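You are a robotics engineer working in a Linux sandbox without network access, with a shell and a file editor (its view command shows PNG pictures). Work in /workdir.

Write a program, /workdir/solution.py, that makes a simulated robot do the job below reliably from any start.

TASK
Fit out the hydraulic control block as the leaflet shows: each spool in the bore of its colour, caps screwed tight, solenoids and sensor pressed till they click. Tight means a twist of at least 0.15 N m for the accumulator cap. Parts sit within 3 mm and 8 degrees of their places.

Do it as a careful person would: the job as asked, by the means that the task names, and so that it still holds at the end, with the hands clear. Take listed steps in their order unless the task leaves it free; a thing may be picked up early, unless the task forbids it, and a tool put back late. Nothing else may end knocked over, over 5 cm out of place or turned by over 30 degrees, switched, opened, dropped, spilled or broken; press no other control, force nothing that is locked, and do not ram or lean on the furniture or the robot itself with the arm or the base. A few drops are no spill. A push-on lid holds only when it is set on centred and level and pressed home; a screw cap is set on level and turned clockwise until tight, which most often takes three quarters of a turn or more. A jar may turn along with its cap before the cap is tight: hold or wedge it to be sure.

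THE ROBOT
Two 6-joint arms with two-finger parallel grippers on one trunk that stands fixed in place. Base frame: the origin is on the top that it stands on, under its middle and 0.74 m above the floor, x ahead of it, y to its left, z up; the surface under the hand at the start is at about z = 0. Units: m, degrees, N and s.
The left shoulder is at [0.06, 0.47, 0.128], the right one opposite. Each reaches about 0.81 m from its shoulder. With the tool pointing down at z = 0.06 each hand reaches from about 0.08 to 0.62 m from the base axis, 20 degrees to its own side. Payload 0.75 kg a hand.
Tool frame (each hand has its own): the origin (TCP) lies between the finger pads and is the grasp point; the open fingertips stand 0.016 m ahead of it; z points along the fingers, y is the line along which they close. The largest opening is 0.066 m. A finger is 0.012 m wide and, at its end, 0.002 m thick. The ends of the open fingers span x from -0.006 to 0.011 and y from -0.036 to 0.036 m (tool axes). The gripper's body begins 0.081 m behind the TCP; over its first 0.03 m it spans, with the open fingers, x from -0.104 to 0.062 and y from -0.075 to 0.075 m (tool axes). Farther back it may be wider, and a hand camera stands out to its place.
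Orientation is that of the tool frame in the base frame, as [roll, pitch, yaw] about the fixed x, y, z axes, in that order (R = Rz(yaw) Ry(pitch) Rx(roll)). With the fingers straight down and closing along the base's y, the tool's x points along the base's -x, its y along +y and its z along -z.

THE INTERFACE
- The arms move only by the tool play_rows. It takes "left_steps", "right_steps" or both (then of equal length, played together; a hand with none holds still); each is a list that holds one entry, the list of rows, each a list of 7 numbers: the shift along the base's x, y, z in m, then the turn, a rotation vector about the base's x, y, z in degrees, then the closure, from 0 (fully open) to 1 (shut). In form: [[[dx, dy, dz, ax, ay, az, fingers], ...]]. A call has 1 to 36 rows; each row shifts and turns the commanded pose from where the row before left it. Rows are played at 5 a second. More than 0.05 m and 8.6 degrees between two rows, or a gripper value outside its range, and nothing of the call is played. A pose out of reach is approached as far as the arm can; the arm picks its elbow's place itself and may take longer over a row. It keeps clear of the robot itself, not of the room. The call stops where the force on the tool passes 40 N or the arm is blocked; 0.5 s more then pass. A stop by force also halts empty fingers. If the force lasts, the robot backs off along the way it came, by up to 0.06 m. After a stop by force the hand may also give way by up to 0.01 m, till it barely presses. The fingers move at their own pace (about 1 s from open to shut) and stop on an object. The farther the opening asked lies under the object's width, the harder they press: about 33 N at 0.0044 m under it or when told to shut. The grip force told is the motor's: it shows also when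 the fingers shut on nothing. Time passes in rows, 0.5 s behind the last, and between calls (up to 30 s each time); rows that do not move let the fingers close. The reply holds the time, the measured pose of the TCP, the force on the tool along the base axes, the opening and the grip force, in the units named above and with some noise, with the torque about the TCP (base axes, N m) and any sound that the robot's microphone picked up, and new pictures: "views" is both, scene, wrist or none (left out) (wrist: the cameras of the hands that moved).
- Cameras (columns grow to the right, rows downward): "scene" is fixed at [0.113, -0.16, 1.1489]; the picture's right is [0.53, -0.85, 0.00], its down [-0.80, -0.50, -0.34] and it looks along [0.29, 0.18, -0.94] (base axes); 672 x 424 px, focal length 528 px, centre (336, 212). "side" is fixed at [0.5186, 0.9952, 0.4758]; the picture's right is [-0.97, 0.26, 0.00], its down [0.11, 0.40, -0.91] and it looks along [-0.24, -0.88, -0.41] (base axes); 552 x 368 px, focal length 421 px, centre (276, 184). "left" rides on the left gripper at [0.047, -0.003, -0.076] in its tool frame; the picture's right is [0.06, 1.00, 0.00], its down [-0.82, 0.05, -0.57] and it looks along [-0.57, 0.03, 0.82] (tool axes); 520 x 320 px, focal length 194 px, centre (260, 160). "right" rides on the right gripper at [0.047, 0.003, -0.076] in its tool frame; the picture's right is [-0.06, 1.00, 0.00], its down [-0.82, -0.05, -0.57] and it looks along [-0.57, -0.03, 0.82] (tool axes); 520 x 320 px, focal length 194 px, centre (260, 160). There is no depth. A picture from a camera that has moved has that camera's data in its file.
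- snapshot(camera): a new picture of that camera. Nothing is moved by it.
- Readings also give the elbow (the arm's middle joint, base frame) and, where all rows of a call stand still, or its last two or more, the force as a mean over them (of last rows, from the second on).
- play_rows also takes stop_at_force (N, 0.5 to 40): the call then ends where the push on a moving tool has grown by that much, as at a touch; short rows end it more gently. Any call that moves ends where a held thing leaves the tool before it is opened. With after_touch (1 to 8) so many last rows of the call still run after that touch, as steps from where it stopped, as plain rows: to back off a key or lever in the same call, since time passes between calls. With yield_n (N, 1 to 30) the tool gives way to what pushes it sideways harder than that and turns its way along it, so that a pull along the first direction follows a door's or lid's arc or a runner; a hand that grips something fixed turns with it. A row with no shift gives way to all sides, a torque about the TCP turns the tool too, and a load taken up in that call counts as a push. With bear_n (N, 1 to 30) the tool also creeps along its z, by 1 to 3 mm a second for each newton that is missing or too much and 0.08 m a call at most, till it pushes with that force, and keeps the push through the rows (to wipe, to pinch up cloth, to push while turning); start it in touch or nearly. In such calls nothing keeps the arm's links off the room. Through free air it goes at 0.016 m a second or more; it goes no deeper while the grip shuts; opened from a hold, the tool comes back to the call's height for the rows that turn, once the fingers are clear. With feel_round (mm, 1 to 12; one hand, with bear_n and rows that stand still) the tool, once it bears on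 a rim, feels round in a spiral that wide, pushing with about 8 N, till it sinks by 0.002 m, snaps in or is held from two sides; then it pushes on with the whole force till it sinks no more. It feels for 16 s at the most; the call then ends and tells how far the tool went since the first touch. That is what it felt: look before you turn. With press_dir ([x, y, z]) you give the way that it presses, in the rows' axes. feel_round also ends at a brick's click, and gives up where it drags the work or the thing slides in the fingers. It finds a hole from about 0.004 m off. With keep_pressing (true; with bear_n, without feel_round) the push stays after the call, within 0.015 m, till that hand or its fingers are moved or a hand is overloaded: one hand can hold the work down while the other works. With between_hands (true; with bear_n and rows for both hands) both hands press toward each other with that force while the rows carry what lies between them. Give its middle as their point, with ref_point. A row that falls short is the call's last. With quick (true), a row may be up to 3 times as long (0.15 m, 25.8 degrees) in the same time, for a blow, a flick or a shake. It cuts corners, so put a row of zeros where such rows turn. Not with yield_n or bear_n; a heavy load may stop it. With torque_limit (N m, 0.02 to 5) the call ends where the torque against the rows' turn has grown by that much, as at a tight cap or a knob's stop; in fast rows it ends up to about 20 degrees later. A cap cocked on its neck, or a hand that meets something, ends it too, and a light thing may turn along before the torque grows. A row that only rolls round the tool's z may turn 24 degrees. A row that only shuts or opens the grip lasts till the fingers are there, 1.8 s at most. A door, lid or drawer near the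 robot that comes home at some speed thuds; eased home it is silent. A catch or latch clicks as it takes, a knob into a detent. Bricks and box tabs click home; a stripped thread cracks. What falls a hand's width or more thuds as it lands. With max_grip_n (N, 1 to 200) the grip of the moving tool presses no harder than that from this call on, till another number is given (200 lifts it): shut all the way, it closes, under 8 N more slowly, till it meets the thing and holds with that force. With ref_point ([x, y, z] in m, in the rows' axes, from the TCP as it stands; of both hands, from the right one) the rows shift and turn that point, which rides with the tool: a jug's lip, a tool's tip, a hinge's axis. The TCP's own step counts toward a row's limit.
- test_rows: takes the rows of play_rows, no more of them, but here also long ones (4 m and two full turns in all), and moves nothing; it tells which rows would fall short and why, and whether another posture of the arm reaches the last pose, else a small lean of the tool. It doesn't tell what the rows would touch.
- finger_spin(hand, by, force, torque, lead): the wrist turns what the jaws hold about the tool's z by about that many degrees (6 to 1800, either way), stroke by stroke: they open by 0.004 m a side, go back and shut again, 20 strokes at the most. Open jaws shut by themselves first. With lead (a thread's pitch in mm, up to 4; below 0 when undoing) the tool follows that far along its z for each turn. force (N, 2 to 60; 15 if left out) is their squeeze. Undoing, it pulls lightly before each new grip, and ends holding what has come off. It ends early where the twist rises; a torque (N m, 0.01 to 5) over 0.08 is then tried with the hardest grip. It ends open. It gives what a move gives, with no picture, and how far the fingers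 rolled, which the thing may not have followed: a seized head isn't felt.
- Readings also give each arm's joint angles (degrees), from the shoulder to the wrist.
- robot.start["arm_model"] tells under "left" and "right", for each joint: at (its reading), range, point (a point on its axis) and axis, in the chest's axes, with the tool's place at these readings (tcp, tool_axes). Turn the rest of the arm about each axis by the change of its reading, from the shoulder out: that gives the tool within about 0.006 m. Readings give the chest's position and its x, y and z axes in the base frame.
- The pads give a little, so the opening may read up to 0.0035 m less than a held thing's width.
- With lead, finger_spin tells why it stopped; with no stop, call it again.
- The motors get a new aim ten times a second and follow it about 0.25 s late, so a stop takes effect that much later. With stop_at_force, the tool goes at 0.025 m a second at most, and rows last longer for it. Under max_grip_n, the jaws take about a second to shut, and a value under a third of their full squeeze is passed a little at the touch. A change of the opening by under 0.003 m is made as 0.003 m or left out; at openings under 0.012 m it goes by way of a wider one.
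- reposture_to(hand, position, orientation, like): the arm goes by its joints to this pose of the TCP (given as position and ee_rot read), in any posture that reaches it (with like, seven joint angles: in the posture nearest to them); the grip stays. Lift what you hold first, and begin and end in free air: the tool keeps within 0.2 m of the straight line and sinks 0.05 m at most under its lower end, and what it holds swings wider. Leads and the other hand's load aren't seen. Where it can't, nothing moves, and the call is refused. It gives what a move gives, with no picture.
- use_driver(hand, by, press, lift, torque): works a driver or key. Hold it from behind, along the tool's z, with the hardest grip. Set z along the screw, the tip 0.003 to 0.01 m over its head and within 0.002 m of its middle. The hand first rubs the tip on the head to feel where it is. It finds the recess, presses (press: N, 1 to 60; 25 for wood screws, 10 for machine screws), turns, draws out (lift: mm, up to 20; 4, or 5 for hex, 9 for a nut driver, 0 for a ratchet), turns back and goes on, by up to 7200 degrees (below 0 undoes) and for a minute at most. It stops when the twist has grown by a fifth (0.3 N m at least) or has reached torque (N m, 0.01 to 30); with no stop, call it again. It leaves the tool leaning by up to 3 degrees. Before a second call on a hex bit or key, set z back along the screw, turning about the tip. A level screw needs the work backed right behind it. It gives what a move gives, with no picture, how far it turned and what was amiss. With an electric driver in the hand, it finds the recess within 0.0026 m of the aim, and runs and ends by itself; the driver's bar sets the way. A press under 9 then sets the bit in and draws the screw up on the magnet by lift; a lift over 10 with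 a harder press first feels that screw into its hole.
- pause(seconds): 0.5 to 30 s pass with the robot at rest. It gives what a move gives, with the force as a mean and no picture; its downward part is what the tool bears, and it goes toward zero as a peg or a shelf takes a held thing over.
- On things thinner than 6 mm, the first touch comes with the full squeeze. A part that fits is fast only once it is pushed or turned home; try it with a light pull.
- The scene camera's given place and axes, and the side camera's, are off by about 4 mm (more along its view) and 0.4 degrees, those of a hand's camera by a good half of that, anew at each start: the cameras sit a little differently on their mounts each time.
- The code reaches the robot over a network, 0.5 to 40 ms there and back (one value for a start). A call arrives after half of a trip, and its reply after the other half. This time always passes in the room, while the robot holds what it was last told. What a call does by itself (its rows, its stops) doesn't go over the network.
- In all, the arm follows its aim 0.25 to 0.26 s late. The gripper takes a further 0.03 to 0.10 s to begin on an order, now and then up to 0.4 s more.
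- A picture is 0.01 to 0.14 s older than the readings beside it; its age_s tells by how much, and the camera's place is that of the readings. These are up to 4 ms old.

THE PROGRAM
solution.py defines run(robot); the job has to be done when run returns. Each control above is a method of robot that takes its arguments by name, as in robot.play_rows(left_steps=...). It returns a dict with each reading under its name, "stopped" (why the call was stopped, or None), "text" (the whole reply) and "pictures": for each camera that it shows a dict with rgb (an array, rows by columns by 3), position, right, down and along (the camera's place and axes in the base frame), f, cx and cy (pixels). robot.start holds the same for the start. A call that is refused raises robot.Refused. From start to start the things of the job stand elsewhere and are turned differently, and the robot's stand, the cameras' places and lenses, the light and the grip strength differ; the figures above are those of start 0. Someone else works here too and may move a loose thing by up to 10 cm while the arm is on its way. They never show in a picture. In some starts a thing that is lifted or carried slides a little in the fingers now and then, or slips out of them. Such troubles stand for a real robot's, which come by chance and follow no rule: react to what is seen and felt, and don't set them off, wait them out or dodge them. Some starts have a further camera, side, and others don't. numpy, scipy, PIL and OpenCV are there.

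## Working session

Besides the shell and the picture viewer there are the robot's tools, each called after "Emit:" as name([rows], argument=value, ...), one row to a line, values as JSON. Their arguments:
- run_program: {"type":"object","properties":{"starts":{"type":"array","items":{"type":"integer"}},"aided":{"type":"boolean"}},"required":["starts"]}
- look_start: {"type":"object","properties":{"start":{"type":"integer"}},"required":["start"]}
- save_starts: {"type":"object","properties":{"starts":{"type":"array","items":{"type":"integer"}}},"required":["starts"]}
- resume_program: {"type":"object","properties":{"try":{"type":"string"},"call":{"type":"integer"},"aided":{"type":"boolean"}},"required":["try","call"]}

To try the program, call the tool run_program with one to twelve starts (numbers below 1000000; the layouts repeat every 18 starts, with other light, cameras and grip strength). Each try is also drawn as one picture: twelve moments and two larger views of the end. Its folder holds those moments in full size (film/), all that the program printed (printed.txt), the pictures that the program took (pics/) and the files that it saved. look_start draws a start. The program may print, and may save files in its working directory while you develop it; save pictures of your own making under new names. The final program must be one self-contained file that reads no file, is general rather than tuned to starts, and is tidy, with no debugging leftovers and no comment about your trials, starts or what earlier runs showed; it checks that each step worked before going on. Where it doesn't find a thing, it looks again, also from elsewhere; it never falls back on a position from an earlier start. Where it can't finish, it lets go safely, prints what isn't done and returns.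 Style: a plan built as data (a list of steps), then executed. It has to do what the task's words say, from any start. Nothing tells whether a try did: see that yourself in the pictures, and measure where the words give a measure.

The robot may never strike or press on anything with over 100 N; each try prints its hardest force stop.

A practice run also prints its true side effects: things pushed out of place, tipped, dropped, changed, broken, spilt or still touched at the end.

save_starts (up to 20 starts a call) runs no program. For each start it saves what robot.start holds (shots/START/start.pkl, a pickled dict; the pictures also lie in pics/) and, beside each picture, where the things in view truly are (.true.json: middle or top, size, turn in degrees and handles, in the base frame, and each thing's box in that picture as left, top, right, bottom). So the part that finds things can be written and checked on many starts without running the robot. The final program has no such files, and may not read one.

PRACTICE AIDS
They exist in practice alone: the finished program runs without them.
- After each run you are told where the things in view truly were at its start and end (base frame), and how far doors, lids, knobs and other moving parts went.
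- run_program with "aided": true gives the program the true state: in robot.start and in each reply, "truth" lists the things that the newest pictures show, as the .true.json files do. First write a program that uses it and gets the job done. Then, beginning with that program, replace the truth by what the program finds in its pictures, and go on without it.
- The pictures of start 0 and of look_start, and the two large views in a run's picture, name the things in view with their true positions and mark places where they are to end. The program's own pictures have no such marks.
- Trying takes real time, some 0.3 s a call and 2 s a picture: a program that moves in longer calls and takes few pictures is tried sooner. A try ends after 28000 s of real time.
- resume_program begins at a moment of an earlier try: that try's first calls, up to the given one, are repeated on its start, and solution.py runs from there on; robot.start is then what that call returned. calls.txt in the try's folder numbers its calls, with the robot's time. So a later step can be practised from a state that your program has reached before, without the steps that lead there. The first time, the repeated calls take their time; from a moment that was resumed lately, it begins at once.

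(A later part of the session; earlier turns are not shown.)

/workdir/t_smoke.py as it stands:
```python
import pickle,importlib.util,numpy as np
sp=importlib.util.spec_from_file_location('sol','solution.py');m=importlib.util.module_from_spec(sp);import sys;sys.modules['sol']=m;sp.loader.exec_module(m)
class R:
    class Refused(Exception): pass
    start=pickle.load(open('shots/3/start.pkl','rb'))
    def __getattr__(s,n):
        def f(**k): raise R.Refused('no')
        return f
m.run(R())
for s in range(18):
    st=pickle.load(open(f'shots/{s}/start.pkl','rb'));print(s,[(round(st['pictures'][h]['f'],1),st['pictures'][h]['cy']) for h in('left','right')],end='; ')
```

```bash
cd /workdir; cat src/a_geom.py src/b_block.py src/c_calib.py src/c_space.py src/d_arm.py
```

```text
"""Fits out the hydraulic control block in the order of its leaflet."""
import time  # dev
from dataclasses import dataclass, replace
from functools import cached_property
from itertools import product

import cv2
import numpy as np
from scipy.optimize import least_squares
from scipy.spatial.transform import Rotation

MM = 1e-3
DEG = np.pi / 180
UP = np.array([0.0, 0.0, 1.0])
HANDS = ("left", "right")


# ---------------------------------------------------------------- geometry

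def rot_y(angle):
    c, s = np.cos(angle), np.sin(angle)
    return np.array([[c, 0, s], [0, 1, 0], [-s, 0, c]])


def rot_z(angle):
    c, s = np.cos(angle), np.sin(angle)
    return np.array([[c, -s, 0], [s, c, 0], [0, 0, 1]])


def from_rotvec(vector):
    return cv2.Rodrigues(np.asarray(vector, float))[0]


def to_rotvec(matrix):
    return Rotation.from_matrix(matrix).as_rotvec()


def unit(vector):
    return np.asarray(vector, float) / np.linalg.norm(vector)


def heading(angle):
    return np.array([np.cos(angle), np.sin(angle), 0.0])


def tool_axes(azimuth, tilt=0.0):
    """Fingers down, the hand camera facing `azimuth`, the fingertips swung that way by `tilt`."""
    return rot_z(azimuth) @ rot_y(-tilt) @ np.diag([-1.0, 1.0, -1.0])


class Kinematics:
    """A six-joint arm with a spherical wrist, measured from the robot's own arm model."""

    def __init__(self, model, chest):
        used = [0, 1, 3, 4, 5, 6]
        points, axes = np.array(model["point"])[used], np.array(model["axis"])[used]
        self.shoulder = points[1] + np.round(chest, 3)
        side = np.sign(axes[0, 2])
        self.signs = np.array([side, 1, 1, side, 1, side])
        self.upper = np.linalg.norm(points[2] - points[1])
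        self.fore = np.linalg.norm(points[4] - points[2])
        self.tool = np.linalg.norm(np.array(model["tcp"]) - points[4])
        self.crank = np.arccos((points[2] - points[1])[2] / self.upper)
        lean = np.sign((points[2] - points[1]) @ heading(np.radians(model["at"][0]) * side))
        self.crank = lean * self.crank - np.radians(model["at"][1])

    def chain(self, q):
        """Elbow, wrist and TCP positions and the tool's axes."""
        q = q * self.signs
        waist = rot_z(q[0])
        elbow = self.shoulder + (waist @ rot_y(q[1] + self.crank))[:, 2] * self.upper
        forearm = waist @ rot_y(q[1] + q[2])
        wrist = elbow + forearm[:, 2] * self.fore
        axes = forearm @ rot_z(q[3]) @ rot_y(q[4]) @ rot_z(q[5])
        return elbow, wrist, wrist + axes[:, 2] * self.tool, axes

    def forward(self, q):
        return self.chain(q)[2:]

    def inverse(self, position, axes):
        """The elbow-up joint angles for a pose, or None if it is too far."""
        w = position - self.tool * axes[:, 2] - self.shoulder
        radius, a, b = np.hypot(w[0], w[1]), self.upper, self.fore
        cosine = (w @ w - a * a - b * b) / (2 * a * b)
        if abs(cosine) > 1:
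            return None
        bend = np.arccos(cosine)
        q0 = np.arctan2(w[1], w[0])
        q1 = np.arctan2(radius, w[2]) - np.arctan2(b * np.sin(bend), a + b * cosine) - self.crank
        q2 = bend + self.crank
        m = (rot_z(q0) @ rot_y(q1 + q2)).T @ axes
        wrist = np.arctan2(m[1, 2], m[0, 2]), np.arccos(np.clip(m[2, 2], -1, 1)), np.arctan2(m[2, 1], -m[2, 0])
        return np.array([q0, q1, q2, *wrist]) * self.signs


@dataclass(eq=False)
class View:
    """A picture with its camera's place; the columns of `axes` are right, down and along."""
    rgb: np.ndarray
    position: np.ndarray
    axes: np.ndarray
    f: float
    centre: np.ndarray
    hand: str = None
    joints: np.ndarray = None
    gap: float = None
    free: np.ndarray = None
    labels: np.ndarray = None

    @classmethod
    def of(cls, picture):
        axes = Rotation.from_matrix(np.array([picture[k] for k in ("right", "down", "along")]).T).as_matrix()
        return cls(np.asarray(picture["rgb"]), np.array(picture["position"], float), axes, picture["f"],
                   np.array([picture["cx"], picture["cy"]]) - 0.5)

    def project(self, points):
        local = (np.asarray(points) - self.position) @ self.axes
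        depth = local[..., 2:]
        return np.where(depth > 0.01, self.f * local[..., :2] / np.maximum(depth, 0.01) + self.centre, -1e4)

    def rays(self, pixels):
        flat = (np.asarray(pixels, float) - self.centre) / self.f
        return np.concatenate([flat, np.ones_like(flat[..., :1])], -1) @ self.axes.T

    def on_plane(self, pixels, height):
        rays = self.rays(pixels)
        return self.position + rays * ((height - self.position[2]) / np.minimum(rays[..., 2:], -1e-6))

    def sees(self, pixels):
        """Which pixels lie in the picture and are not hidden by the fingers."""
        free = np.ones(self.rgb.shape[:2], np.uint8) if self.free is None else self.free.astype(np.uint8)
        return sample(free, pixels, cv2.INTER_NEAREST, cv2.BORDER_CONSTANT) > 0


def clearance(mask):
    """How many pixels away from each pixel the nearest one of the mask is."""
    return cv2.distanceTransform(np.uint8(mask == 0), cv2.DIST_L2, 5)


def sample(image, pixels, how=cv2.INTER_LINEAR, border=cv2.BORDER_REPLICATE):
    """The image's values at an array of (column, row) positions."""
    grid = np.asarray(pixels, np.float32)
    flat = grid.reshape(-1, grid.shape[-2], 2) if grid.ndim > 2 else grid.reshape(1, -1, 2)
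    return cv2.remap(image, flat, None, how, borderMode=border).reshape(grid.shape[:-1] + image.shape[2:])


# ---------------------------------------------------------------- the block

BLOCK_TOP = 76 * MM
BLOCK_HALF = np.array([55, 105]) * MM
RING_RADIUS = 17 * MM
COLOURS = ("red", "green", "blue", "gold")
# Each bore's place on the top and the radius of its mouth, in mm.
LAYOUT = {"red": (27.5, 75, 9.5), "green": (27.5, 25, 9.5), "blue": (27.5, -25, 9.5), "gold": (27.5, -75, 9.5),
          "left accumulator": (-27.5, 75, 13.5), "strainer": (-27.5, 25, 11.5), "sensor": (-27.5, -25, 6.5),
          "right accumulator": (-27.5, -75, 13.5)}
BORES = {name: np.array([x * MM, y * MM, BLOCK_TOP]) for name, (x, y, _) in LAYOUT.items()}


def on_block(block, local):
    """Base coordinates of points given in the frame of a block that stands at (x, y, yaw)."""
    return np.asarray(local) @ rot_z(block[2]).T + [block[0], block[1], 0]


def ground_under(point):
    return BLOCK_TOP if point[2] > 0.8 * BLOCK_TOP else 0.0


def ring_tints(rgb):
    """How strongly each pixel shows the red, green, blue and gold of the rings."""
    r, g, b = np.moveaxis(rgb.astype(np.float32), -1, 0)
    tints = [r - np.maximum(g, b) - 0.7 * np.abs(g - b), g - np.maximum(r, b), b - np.maximum(r, g),
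             np.minimum(r, g) - b - 0.7 * np.abs(r - g)]
    return [np.clip((t - 12) / 25, 0, 1) for t in tints]


def ring_scores(view, xs, ys):
    """For each colour, how well a ring centred on each grid point fits the picture."""
    step = xs[1] - xs[0]
    grid = np.stack([*np.meshgrid(xs, ys, indexing="ij"), np.full((len(xs), len(ys)), BLOCK_TOP)], -1)
    pixels = view.project(grid)
    seen = view.sees(pixels)
    span = np.arange(-26 * MM, 26.1 * MM, step)
    radius = np.hypot(*np.meshgrid(span, span))
    band = (np.abs(radius - RING_RADIUS) < 2.6 * MM).astype(np.float32)
    rest = ((radius < 12 * MM) | ((radius > 22 * MM) & (radius < 26 * MM))).astype(np.float32)
    kernel = band / band.sum() - 1.5 * rest / rest.sum()
    return [cv2.filter2D(sample(t, pixels) * seen, -1, kernel) for t in ring_tints(view.rgb)]


def find_block(view):
    """The block's (x, y, yaw) from its row of coloured rings, or None if they don't show."""
    step = 2 * MM
    xs, ys = np.arange(0.1, 0.7, step), np.arange(-0.4, 0.4, step)
    scores = [np.clip(cv2.dilate(s, np.ones((3, 3))), 0, 0.4) for s in ring_scores(view, xs, ys)]
    best = (0, None)
    for yaw in np.arange(-180, 180, 2) * DEG:
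        shifts = [on_block((0, 0, yaw), BORES[c])[:2] / step for c in COLOURS]
        stack = np.array([cv2.warpAffine(s, np.float32([[1, 0, -dy], [0, 1, -dx]]), s.shape[::-1])
                          for s, (dx, dy) in zip(scores, shifts)])
        total = np.sqrt(stack).sum(0)
        i, j = np.unravel_index(total.argmax(), total.shape)
        if total[i, j] > best[0] and (stack[:, i, j] > 0.08).sum() >= 3:
            best = (total[i, j], np.array([xs[i], ys[j], yaw]))
    return best[1]


def ring_centres(view, block):
    """(block point, pixel) for the middle of each ring that shows near where it is expected."""
    step = 1.5 * MM
    xs, ys = (np.arange(-0.15, 0.15, step) + c for c in block[:2])
    found = []
    for colour, score in zip(COLOURS, ring_scores(view, xs, ys)):
        x, y, _ = on_block(block, BORES[colour])
        score = score * (np.hypot(*np.meshgrid(xs - x, ys - y, indexing="ij")) < 0.05)
        i, j = np.unravel_index(score.argmax(), score.shape)
        if score[i, j] > 0.22:
            found.append((BORES[colour], view.project([xs[i], ys[j], BLOCK_TOP])))
    return found


def block_edges(view, block, reach):
    """Points of the rings and of the top's outline with the pixels where they show.

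    Each is looked for across its line, up to `reach` from where it is expected.
    Returns block points, pixels, the lines' normals in the picture and weights."""
    angles = np.arange(0, 360, 9) * DEG
    radial = np.stack([np.cos(angles), np.sin(angles), 0 * angles], -1)
    points = [BORES[c] + RING_RADIUS * radial for c in COLOURS]
    normals = [radial] * 4
    for axis in (0, 1):
        along = np.arange(-BLOCK_HALF[1 - axis] + 0.01, BLOCK_HALF[1 - axis] - 0.009, 0.005)
        for sign in (-1, 1):
            side = np.full((len(along), 3), BLOCK_TOP)
            side[:, axis], side[:, 1 - axis] = sign * BLOCK_HALF[axis], along
            points.append(side)
            normals.append(np.tile(sign * np.eye(3)[axis], (len(along), 1)))
    points, normals = np.vstack(points), np.vstack(normals)
    step, half = 0.2 * MM, 16
    offsets = np.arange(-round(reach / step) - half, round(reach / step) + half + 1) * step
    pixels = view.project(on_block(block, points[:, None] + offsets[:, None] * normals[:, None]))
    seen = view.sees(pixels).all(1)
    rgb = sample(view.rgb.astype(np.float32), pixels)
    tints = ring_tints(rgb)
    span = np.arange(-half, half + 1) * step
    ridge = np.exp(-0.5 * (span / (1.5 * MM)) ** 2) * (1 - (span / (1.5 * MM)) ** 2)
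    ridge -= ridge.mean()
    edge = -span * np.exp(-0.5 * (span / (0.7 * MM)) ** 2)
    kept = []
    for i in np.flatnonzero(seen):
        ring = i // len(angles)
        kernel = -ridge if ring < 4 else edge
        response = np.correlate(rgb[i].min(1), kernel / np.abs(kernel).sum() * 2)
        k = response.argmax()
        if not 0 < k < len(response) - 1 or response[k] < 20:
            continue
        if ring < 4 and tints[ring][i, k + half] < 0.3:
            continue
        a, b, c = response[k - 1:k + 2]
        offset = offsets[k + half] + step * 0.5 * (a - c) / (a - 2 * b + c)
        spot = points[i] + offset * normals[i]
        here, beside = view.project(on_block(block, [spot, spot + MM * np.cross(UP, normals[i])]))
        tangent = unit(beside - here)
        kept.append([*points[i], *here, tangent[1], -tangent[0], 1.0 if ring < 4 else 0.4])
    kept = np.array(kept).reshape(-1, 8)
    return kept[:, :3], kept[:, 3:5], kept[:, 5:7], kept[:, 7]


# ---------------------------------------------------------------- calibration

class Calibration:
    """Where an arm and its camera truly are.

    The errors are the joints' offsets, the shift and turn of the camera's mount, and the shift and tilt of the arm's
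    foot. SPREAD is how large they usually are."""
    SPREAD = np.r_[[2.5 * DEG] * 6, [2.5 * MM] * 3, [0.25 * DEG] * 3, 3 * MM, 3 * MM, 1.2 * MM, [0.35 * DEG] * 2]

    def __init__(self, kinematics, tool_pose, view):
        position, axes = tool_pose
        self.kinematics = kinematics
        self.mount = axes.T @ (view.position - position), axes.T @ view.axes
        self.set(np.zeros(len(self.SPREAD)))

    def set(self, errors):
        self.errors = errors
        self.tilt = from_rotvec([*errors[15:], 0])
        self.shift = errors[12:15] + self.kinematics.shoulder - self.tilt @ self.kinematics.shoulder

    def chain(self, joints):
        """The true elbow, wrist and TCP positions and the tool's axes at these joint readings."""
        *points, axes = self.kinematics.chain(joints + self.errors[:6])
        return *(np.array(points) @ self.tilt.T + self.shift), self.tilt @ axes

    def tool(self, joints):
        return self.chain(joints)[2:]

    def joints(self, position, axes):
        """The joint readings that put the tool at a true pose, or None."""
        q = self.kinematics.inverse((position - self.shift) @ self.tilt, self.tilt.T @ axes)
        return None if q is None else q - self.errors[:6]

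    def camera(self, position, axes):
        return (position + axes @ (self.mount[0] + self.errors[6:9]),
                axes @ self.mount[1] @ from_rotvec(self.errors[9:12]))

    def locate(self, view):
        view.position, view.axes = self.camera(*self.tool(view.joints))
        return view

    def prepare(self, view, margin=2.5):
        """Gives a hand camera's view its true place and masks the fingers, with a margin in pixels."""
        view.free = finger_mask(view, *self.camera(np.zeros(3), np.eye(3)), margin)
        return self.locate(view)


@dataclass
class Fix:
    """A camera's pose in the block's frame as one picture shows it; `root` weighs a miss of that pose."""
    view: View
    position: np.ndarray
    axes: np.ndarray
    root: np.ndarray


def resect(view, block, points, pixels, normals, weights, noise):
    """Fits the camera's pose to block points that show at the given pixels, across the given normals."""
    back = rot_z(-block[2])
    position, axes = back @ (view.position - [block[0], block[1], 0]), back @ view.axes
    loose = np.diag([1 / 0.05 ** 2] * 3 + [1 / 0.2 ** 2] * 3)
    for width in (30, 10, 4, 2, 2, 2):
        arms = points - position
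        local = arms @ axes
        flat = local[:, :2] / local[:, 2:]
        miss = ((view.f * flat + view.centre - pixels) * normals).sum(1)
        slope = np.c_[normals, -(normals * flat).sum(1)] * view.f / local[:, 2:] @ axes.T
        jacobian = np.c_[-slope, np.cross(slope, arms)]
        trust = (weights / noise) ** 2 / (1 + (miss / noise / width) ** 2)
        information = jacobian.T * trust @ jacobian + loose
        step = -np.linalg.solve(information, jacobian.T @ (trust * miss))
        position, axes = position + step[:3], from_rotvec(step[3:]) @ axes
    reading = np.diag([(0.2 * MM) ** 2] * 3 + [(0.05 * DEG) ** 2] * 3)
    root = np.linalg.cholesky(np.linalg.inv(np.linalg.inv(information) + reading)).T
    return Fix(view, position, axes, root)


def rough_fix(view, block):
    found = ring_centres(view, block)
    if len(found) < 3:
        return None
< truncated lines 350-458 >
..., solids, enough=0.04):
    """The least room left between the points and the solids or the bench, up to `enough`."""
    middle = (points.min(0) + points.max(0)) / 2
    reach = np.linalg.norm(points - middle, axis=1).max() + needs.max()
    least = min(enough, (points[:, 2] - needs).min())
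    for solid in solids:
        if solid.distance(middle) < reach + least:
            least = min(least, (solid.distance(points) - needs).min())
    return least


def finger_mask(view, offset, axes, margin):
    """The pixels that the fingers leave free for a camera at this place in the tool frame."""
    own = View(view.rgb, offset, axes, view.f, view.centre)
    mask = np.zeros(view.rgb.shape[:2], np.uint8)
    for side in (-1, 1):
        points = finger_points(view.gap, side)
        for z0, z1 in zip(FINGER[:-1, 0], FINGER[1:, 0]):
            piece = own.project(points[(points[:, 2] <= z0) & (points[:, 2] >= z1)])
            cv2.fillConvexPoly(mask, cv2.convexHull(piece.round().astype(np.int32)), 1)
        foot = own.project(points[points[:, 2] <= -45 * MM])
        foot = np.vstack([foot, foot + [0, 400], foot + [side * 400, 200]])
        cv2.fillConvexPoly(mask, cv2.convexHull(foot.round().astype(np.int32)), 1)
    return clearance(mask) > margin


def covered(view, solids):
    """The pixels in which one of the solids stands."""
    mask = np.zeros(view.rgb.shape[:2], np.uint8)
    for solid in solids:
        pixels = view.project(solid.lattice(max(solid.half.max() / 4, 0.01)))
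        pixels = pixels[pixels[:, 0] > -9999]
        if len(pixels) > 2:
            cv2.fillConvexPoly(mask, cv2.convexHull(pixels.round().astype(np.int32)), 1)
    return mask > 0


def blocked(starts, ends, solids):
    """Which of the straight lines between these points run through one of the solids."""
    points = np.linspace(starts, ends, 24)
    return np.min([solid.distance(points) for solid in solids], 0).min(0) < 0


# ---------------------------------------------------------------- the arms

OPENING = 66 * MM
ROW_SHIFT, ROW_TURN, MOST_ROWS = 0.045, 8 * DEG, 36
FOOT_ZONE = 0.2, 0.16  # radius and height round an arm's foot, where the robot may refuse a posture
LOWEST, HIGHEST = np.array([[-60, -60, 26, -110, 12, -165], [75, 66, 160, 110, 120, 165]]) * DEG  # easy joint angles
STIFFNESS = np.array([200, 190, 300, 100, 200, 6.4])  # of the joints, in N m per radian


class Trouble(Exception):
    """Something didn't go as it should."""


class NoWay(Trouble):
    """An arm has no free way to where it should go."""


class Missing(Trouble):
    """The fingers don't meet a part in the bore where it should be."""


def closure_for(gap):
    return float(np.clip(1 - gap / OPENING, 0, 1))


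def ramp(start, end, step=0.3 * DEG):
    return list(np.linspace(start, end, int(np.abs(end - start).max() / step) + 2)[1:])


class Link:
    """The robot, its newest reply and the sounds that it has heard."""

    def __init__(self, robot):
        self.robot, self.reply, self.heard = robot, robot.start, ""

    def call(self, control, **arguments):
        try:
            reply = getattr(self.robot, control)(**arguments)
        except self.robot.Refused as refusal:
            raise Trouble(f"{control} was refused: {refusal}") from None
        if "left_position" in reply:
            self.reply = reply
        self.heard += str(reply.get("heard", ""))
        return reply


class Arm:
    """One arm, moved by its true poses. Joint angles are always those that the motors read.

    `command` is the pose that the motors were last told, or None where a stop has left it unknown.
    `load` is the part that the hand has taken, in the tool frame."""

    def __init__(self, link, hand):
        self.link, self.hand = link, hand
        start = link.reply
        self.kinematics = Kinematics(start["arm_model"][hand], start["chest position"])
        self.first_view = View.of(start["pictures"][hand])
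        self.calibration = Calibration(self.kinematics, self.reading, self.first_view)
        self.command, self.closure, self.load = None, 0.0, None

    def read(self, name):
        return self.link.reply[f"{self.hand}_{name}"]

    @property
    def reading(self):
        return np.array(self.read("position")), Rotation.from_euler("xyz", self.read("ee_rot"), True).as_matrix()

    @property
    def joints(self):
        return self.kinematics.inverse(*self.reading)

    @property
    def pose(self):
        return self.calibration.tool(self.joints)

    @property
    def gap(self):
        return self.read("finger_gap")

    @property
    def twist(self):
        return abs(self.read("ft_torque") @ self.reading[1][:, 2])

    def place(self, point, q=None):
        """Where a point of the tool frame is."""
        position, axes = self.calibration.tool(self.joints if q is None else q)
        return position + axes @ point

    def holds(self, held):
        return self.closure == 1 and -4 * MM < self.gap - held.span < 1.5 * MM

    def radius(self, point):
        return np.hypot(*(point - self.kinematics.shoulder)[:2])

    def solve(self, position, axes, nearest=FOOT_ZONE[0]):
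        """Joint angles for a true pose that the arm takes with ease, or None."""
        q = self.calibration.joints(position, axes)
        if q is None or (q < LOWEST).any() or (q > HIGHEST).any():
            return None
        _, wrist, tool, _ = self.kinematics.chain(q)
        return q if self.radius(wrist) > 0.17 and (self.radius(tool) > nearest or tool[2] > FOOT_ZONE[1]) else None

    def line(self, start, end, step):
        """Joint angles along the straight line between two true poses, or None."""
        turn = to_rotvec(end[1] @ start[1].T)
        count = int(max(np.linalg.norm(end[0] - start[0]) / step, np.linalg.norm(turn) / (150 * DEG * step))) + 1
        path = [self.calibration.joints(start[0] + (end[0] - start[0]) * t, from_rotvec(turn * t) @ start[1])
                for t in np.arange(1, count + 1) / count]
        return None if any(q is None for q in path) else path

    def rows(self, path, stretch=1):
        """Rows that take the command through the given joint angles. They are rounded as the robot would round them."""
        rows = []
        for position, axes in map(self.kinematics.forward, path):
            shift, turn = position - self.command[0], to_rotvec(axes @ self.command[1].T)
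            count = int(max(np.linalg.norm(shift) / ROW_SHIFT, np.linalg.norm(turn) / ROW_TURN) / stretch) + 1
            shift, turn = np.round(shift / count, 4), np.round(turn / count / DEG, 2)
            rows += [[*shift.tolist(), *turn.tolist(), self.closure]] * count
            self.command = self.command[0] + count * shift, from_rotvec(count * turn * DEG) @ self.command[1]
        return rows

    def play(self, rows, **options):
        """Plays rows and tells whether they ran to their end."""
        for first in range(0, len(rows), MOST_ROWS):
            reply = self.link.call("play_rows", **{f"{self.hand}_steps": [rows[first:first + MOST_ROWS]]}, **options)
            if reply["stopped"] or any("out of reach" in key for key in reply):
                self.command = None
                return False
        return True

    def lag(self, q, way):
        """How far the joints stay beyond their command after moving up (way 1) or down (-1), or at rest (0)."""
        _, wrist, position, _ = self.kinematics.chain(q)
        inner, outer = self.radius(wrist), self.radius(position)
        sag = [0, 2.6 * inner + 0.85 * outer - 0.3, 0.42,
               -0.5 * np.sin(q[3]) * np.sin(q[4]) * np.sin(q[1] + q[2]), 0.65 * (outer - inner), 0]
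        friction = [0.17, 0.25 + 1.7 * inner, 0.47, 0.15, 0.3, 0.15]
        return (np.array(sag) - way * np.array(friction)) * DEG

    def leading(self, path):
        """Commands that run ahead of a path by the joints' lag, and one that then holds its end."""
        commands, last, way = [], self.joints, np.zeros(6)
        for q in path:
            moves = np.abs(q - last) > 0.06 * DEG
            way, last = np.where(moves, np.sign(q - last), way), np.where(moves, q, last)
            commands.append(q - self.lag(q, way))
        return commands + [commands[-1], path[-1] - self.lag(path[-1], 0)]

    def follow(self, path):
        """Goes through joint angles, and slows down before the end so as not to swing past it."""
        if self.command is None:
            self.take_command()
        *_, before, end = self.joints, *path
        halvings = np.arange(1, np.log2(max(np.abs(end - before).max() / (0.07 * DEG), 1)) / 1.3)
        path = [*path[:-1], *(end + (before - end) * 0.4 ** k for k in halvings), end]
        if not self.play(self.rows(self.leading(path))):
            reason = self.link.reply["stopped"]
            raise Trouble(f"the {self.hand} arm was {reason}") if reason else NoWay(f"the {self.hand} arm fell short")

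    def admits(self, path):
        """Asks the robot whether the hand may come from above and go through these joint angles."""
        if self.command is None:
            self.take_command()
        command, above = self.command, self.raised(path[0], 0.2)[-1]
        rows = self.rows(self.leading([*np.linspace(self.joints, above, 6)[1:], *path]), 10)
        self.command = command
        return not any("fall short" in key for key in self.link.call("test_rows", **{f"{self.hand}_steps": [rows]}))

    def glide(self, start, end, step=6 * MM):
        """Follows the straight line between two true poses."""
        path = self.line(start, end, step)
        if path is None:
            raise Trouble(f"the {self.hand} arm can't reach that far")
        self.follow(path)

    def swung(self, q, point, height):
        """The posture in which the shoulder alone has brought a point of the tool frame to a height, and that point."""
        for _ in range(3):
            place = self.place(point, q)
            q = q + np.eye(6)[1] * (place[2] - height) / self.radius(place)
        return q, place

    def swing(self, point, height):
        """Moves the shoulder alone, which keeps the other joints just where their friction holds them."""
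        self.follow(ramp(self.joints, self.swung(self.joints, point, height)[0]))

    def press(self, q, point, force):
        """Goes to a posture in which a point of the tool frame touches something, and pushes it straight down."""
        levers = np.array([self.place(point, q + step) - self.place(point, q) for step in np.eye(6) * MM])[:, 2] / MM
        self.follow(ramp(self.joints, q) + ramp(q, q - force * levers / STIFFNESS))

    def rolled(self, q, angle):
        """The posture with the tool rolled to this angle, which grows clockwise as the wrist sees it."""
        return np.r_[q[:5], angle * self.kinematics.signs[5]]

    def centre(self, point, target):
        """Nudges the wrist till a swing of the shoulder would bring a point of the tool frame to the target."""
        for _ in range(4):
            q = self.joints
            place, *beside = (self.swung(q + step, point, target[2])[1][:2] for step in (0, *np.eye(6)[3:5] * DEG))
            if np.linalg.norm(place - target[:2]) < 0.5 * MM:
                break
            turns = np.linalg.solve((beside - place).T, target[:2] - place)
            self.follow([q + np.clip(turns, -2, 2) @ np.eye(6)[3:5] * DEG * 0.85])

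    def back_off(self, shift):
        """Shifts the tool from wherever it is commanded to."""
        self.play([[*(shift / 4).tolist(), 0.0, 0.0, 0.0, self.closure]] * 4)
        self.command = None

    def take_command(self):
        """Holds the present pose by an absolute order, so that the command is known again."""
        position, axes = self.kinematics.forward(self.joints - self.lag(self.joints, 0))
        position, angles = position.round(4), Rotation.from_matrix(axes).as_euler("xyz", True).round(1)
        self.link.call("reposture_to", hand=self.hand, position=position.tolist(), orientation=angles.tolist(),
                       like=list(self.read("joint angles")))
        self.command = position, Rotation.from_euler("xyz", angles, True).as_matrix()

    def room(self, q, shape, solids, enough=0.04):
        """The room left around the hand, shaped as given, and the forearm."""
        elbow, wrist, position, axes = self.calibration.chain(q)
        links = np.vstack([np.linspace(elbow, wrist, 8), np.linspace(wrist, position - 0.145 * axes[:, 2], 3)])
        return min(room_for(shape[0] @ axes.T + position, shape[1], solids, enough),
                   room_for(links, np.full(len(links), 40 * MM), solids, enough))

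    def raised(self, q, height):
        """A way up from a posture until the TCP is that high: straight if it can be, or else by the shoulder alone."""
        position, axes = self.calibration.tool(q)
        if position[2] >= height:
            return [q]
        top = position + UP * (height - position[2]), axes
        if self.solve(*top) is not None:
            return [q] + (self.line((position, axes), top, 0.025) or [])
        end = self.swung(q, np.zeros(3), height)[0]
        return [q] + ramp(q, end, 2.5 * DEG) * bool(self.radius(position) > FOOT_ZONE[0] and end[1] > LOWEST[1])

    def route(self, goal, shape, solids, clutter, margin):
        """The lowest free way from here to the goal that crosses over the clutter, or None."""
        start = self.joints
        rooms = (self.room(q, shape, solids) for q in (start, goal))
        ends = [min(margin, room - 0.3 * abs(room) - MM) for room in rooms]
        for height in (0.09, 0.11, 0.13, 0.15, 0.17, 0.2, 0.24, 0.28, 0.33):
            up, down = self.raised(start, height), self.raised(goal, height)[::-1]
            count = int(np.max(np.abs(down[0] - up[-1]) / [4, 4, 5, 7, 7, 7]) / DEG) + 1
            across = np.linspace(up[-1], down[0], 2 * count + 1)
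            legs = (across, solids + clutter, margin), (up[1:], solids, ends[0]), (down[:-1], solids, ends[1])
            if all(self.room(q, shape, near, margin) >= least for leg, near, least in legs for q in leg):
                return up[1:] + list(across[2::2]) + down[1:]
        return None

    def grip(self, gap):
        if closure_for(gap) != self.closure:
            self.closure = closure_for(gap)
            self.play([[0.0] * 6 + [self.closure]] * 2)

    def look(self):
        reply = self.link.call("snapshot", camera=self.hand)
        view = View.of(reply["pictures"][self.hand])
        view.hand, view.joints, view.gap = self.hand, self.joints, self.gap
        return self.calibration.prepare(view)

    def aim(self, point, azimuth, tilt, distance, row=70):
        """The tool pose that shows a point at the given row of the picture's middle column."""
        axes = tool_axes(azimuth, tilt)
        offset, camera = self.calibration.camera(np.zeros(3), axes)
        down = (row - self.first_view.centre[1]) / self.first_view.f
        return point - distance * camera @ unit([0, down, 1]) - offset, axes
```

```bash
cd /workdir; python3 t_smoke.py 2>&1 | grep -v "^Not done" | cut -c1-200; cp solution.py final_r7.py; rm -rf src_031; cp -r src src_031
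```

```text
Trying again, because reposture_to was refused: no.
Stopped, because play_rows was refused: no.
Trying again, because play_rows was refused: no.
Stopped, because play_rows was refused: no.
0 [(194.3, 160.0), (194.3, 160.0)]; 1 [(194.3, 160.0), (194.3, 160.0)]; 2 [(194.3, 160.0), (194.3, 160.0)]; 3 [(194.3, 160.0), (194.3, 160.0)]; 4 [(194.3, 160.0), (194.3, 160.0)]; 5 [(194.3, 160.0), (
```

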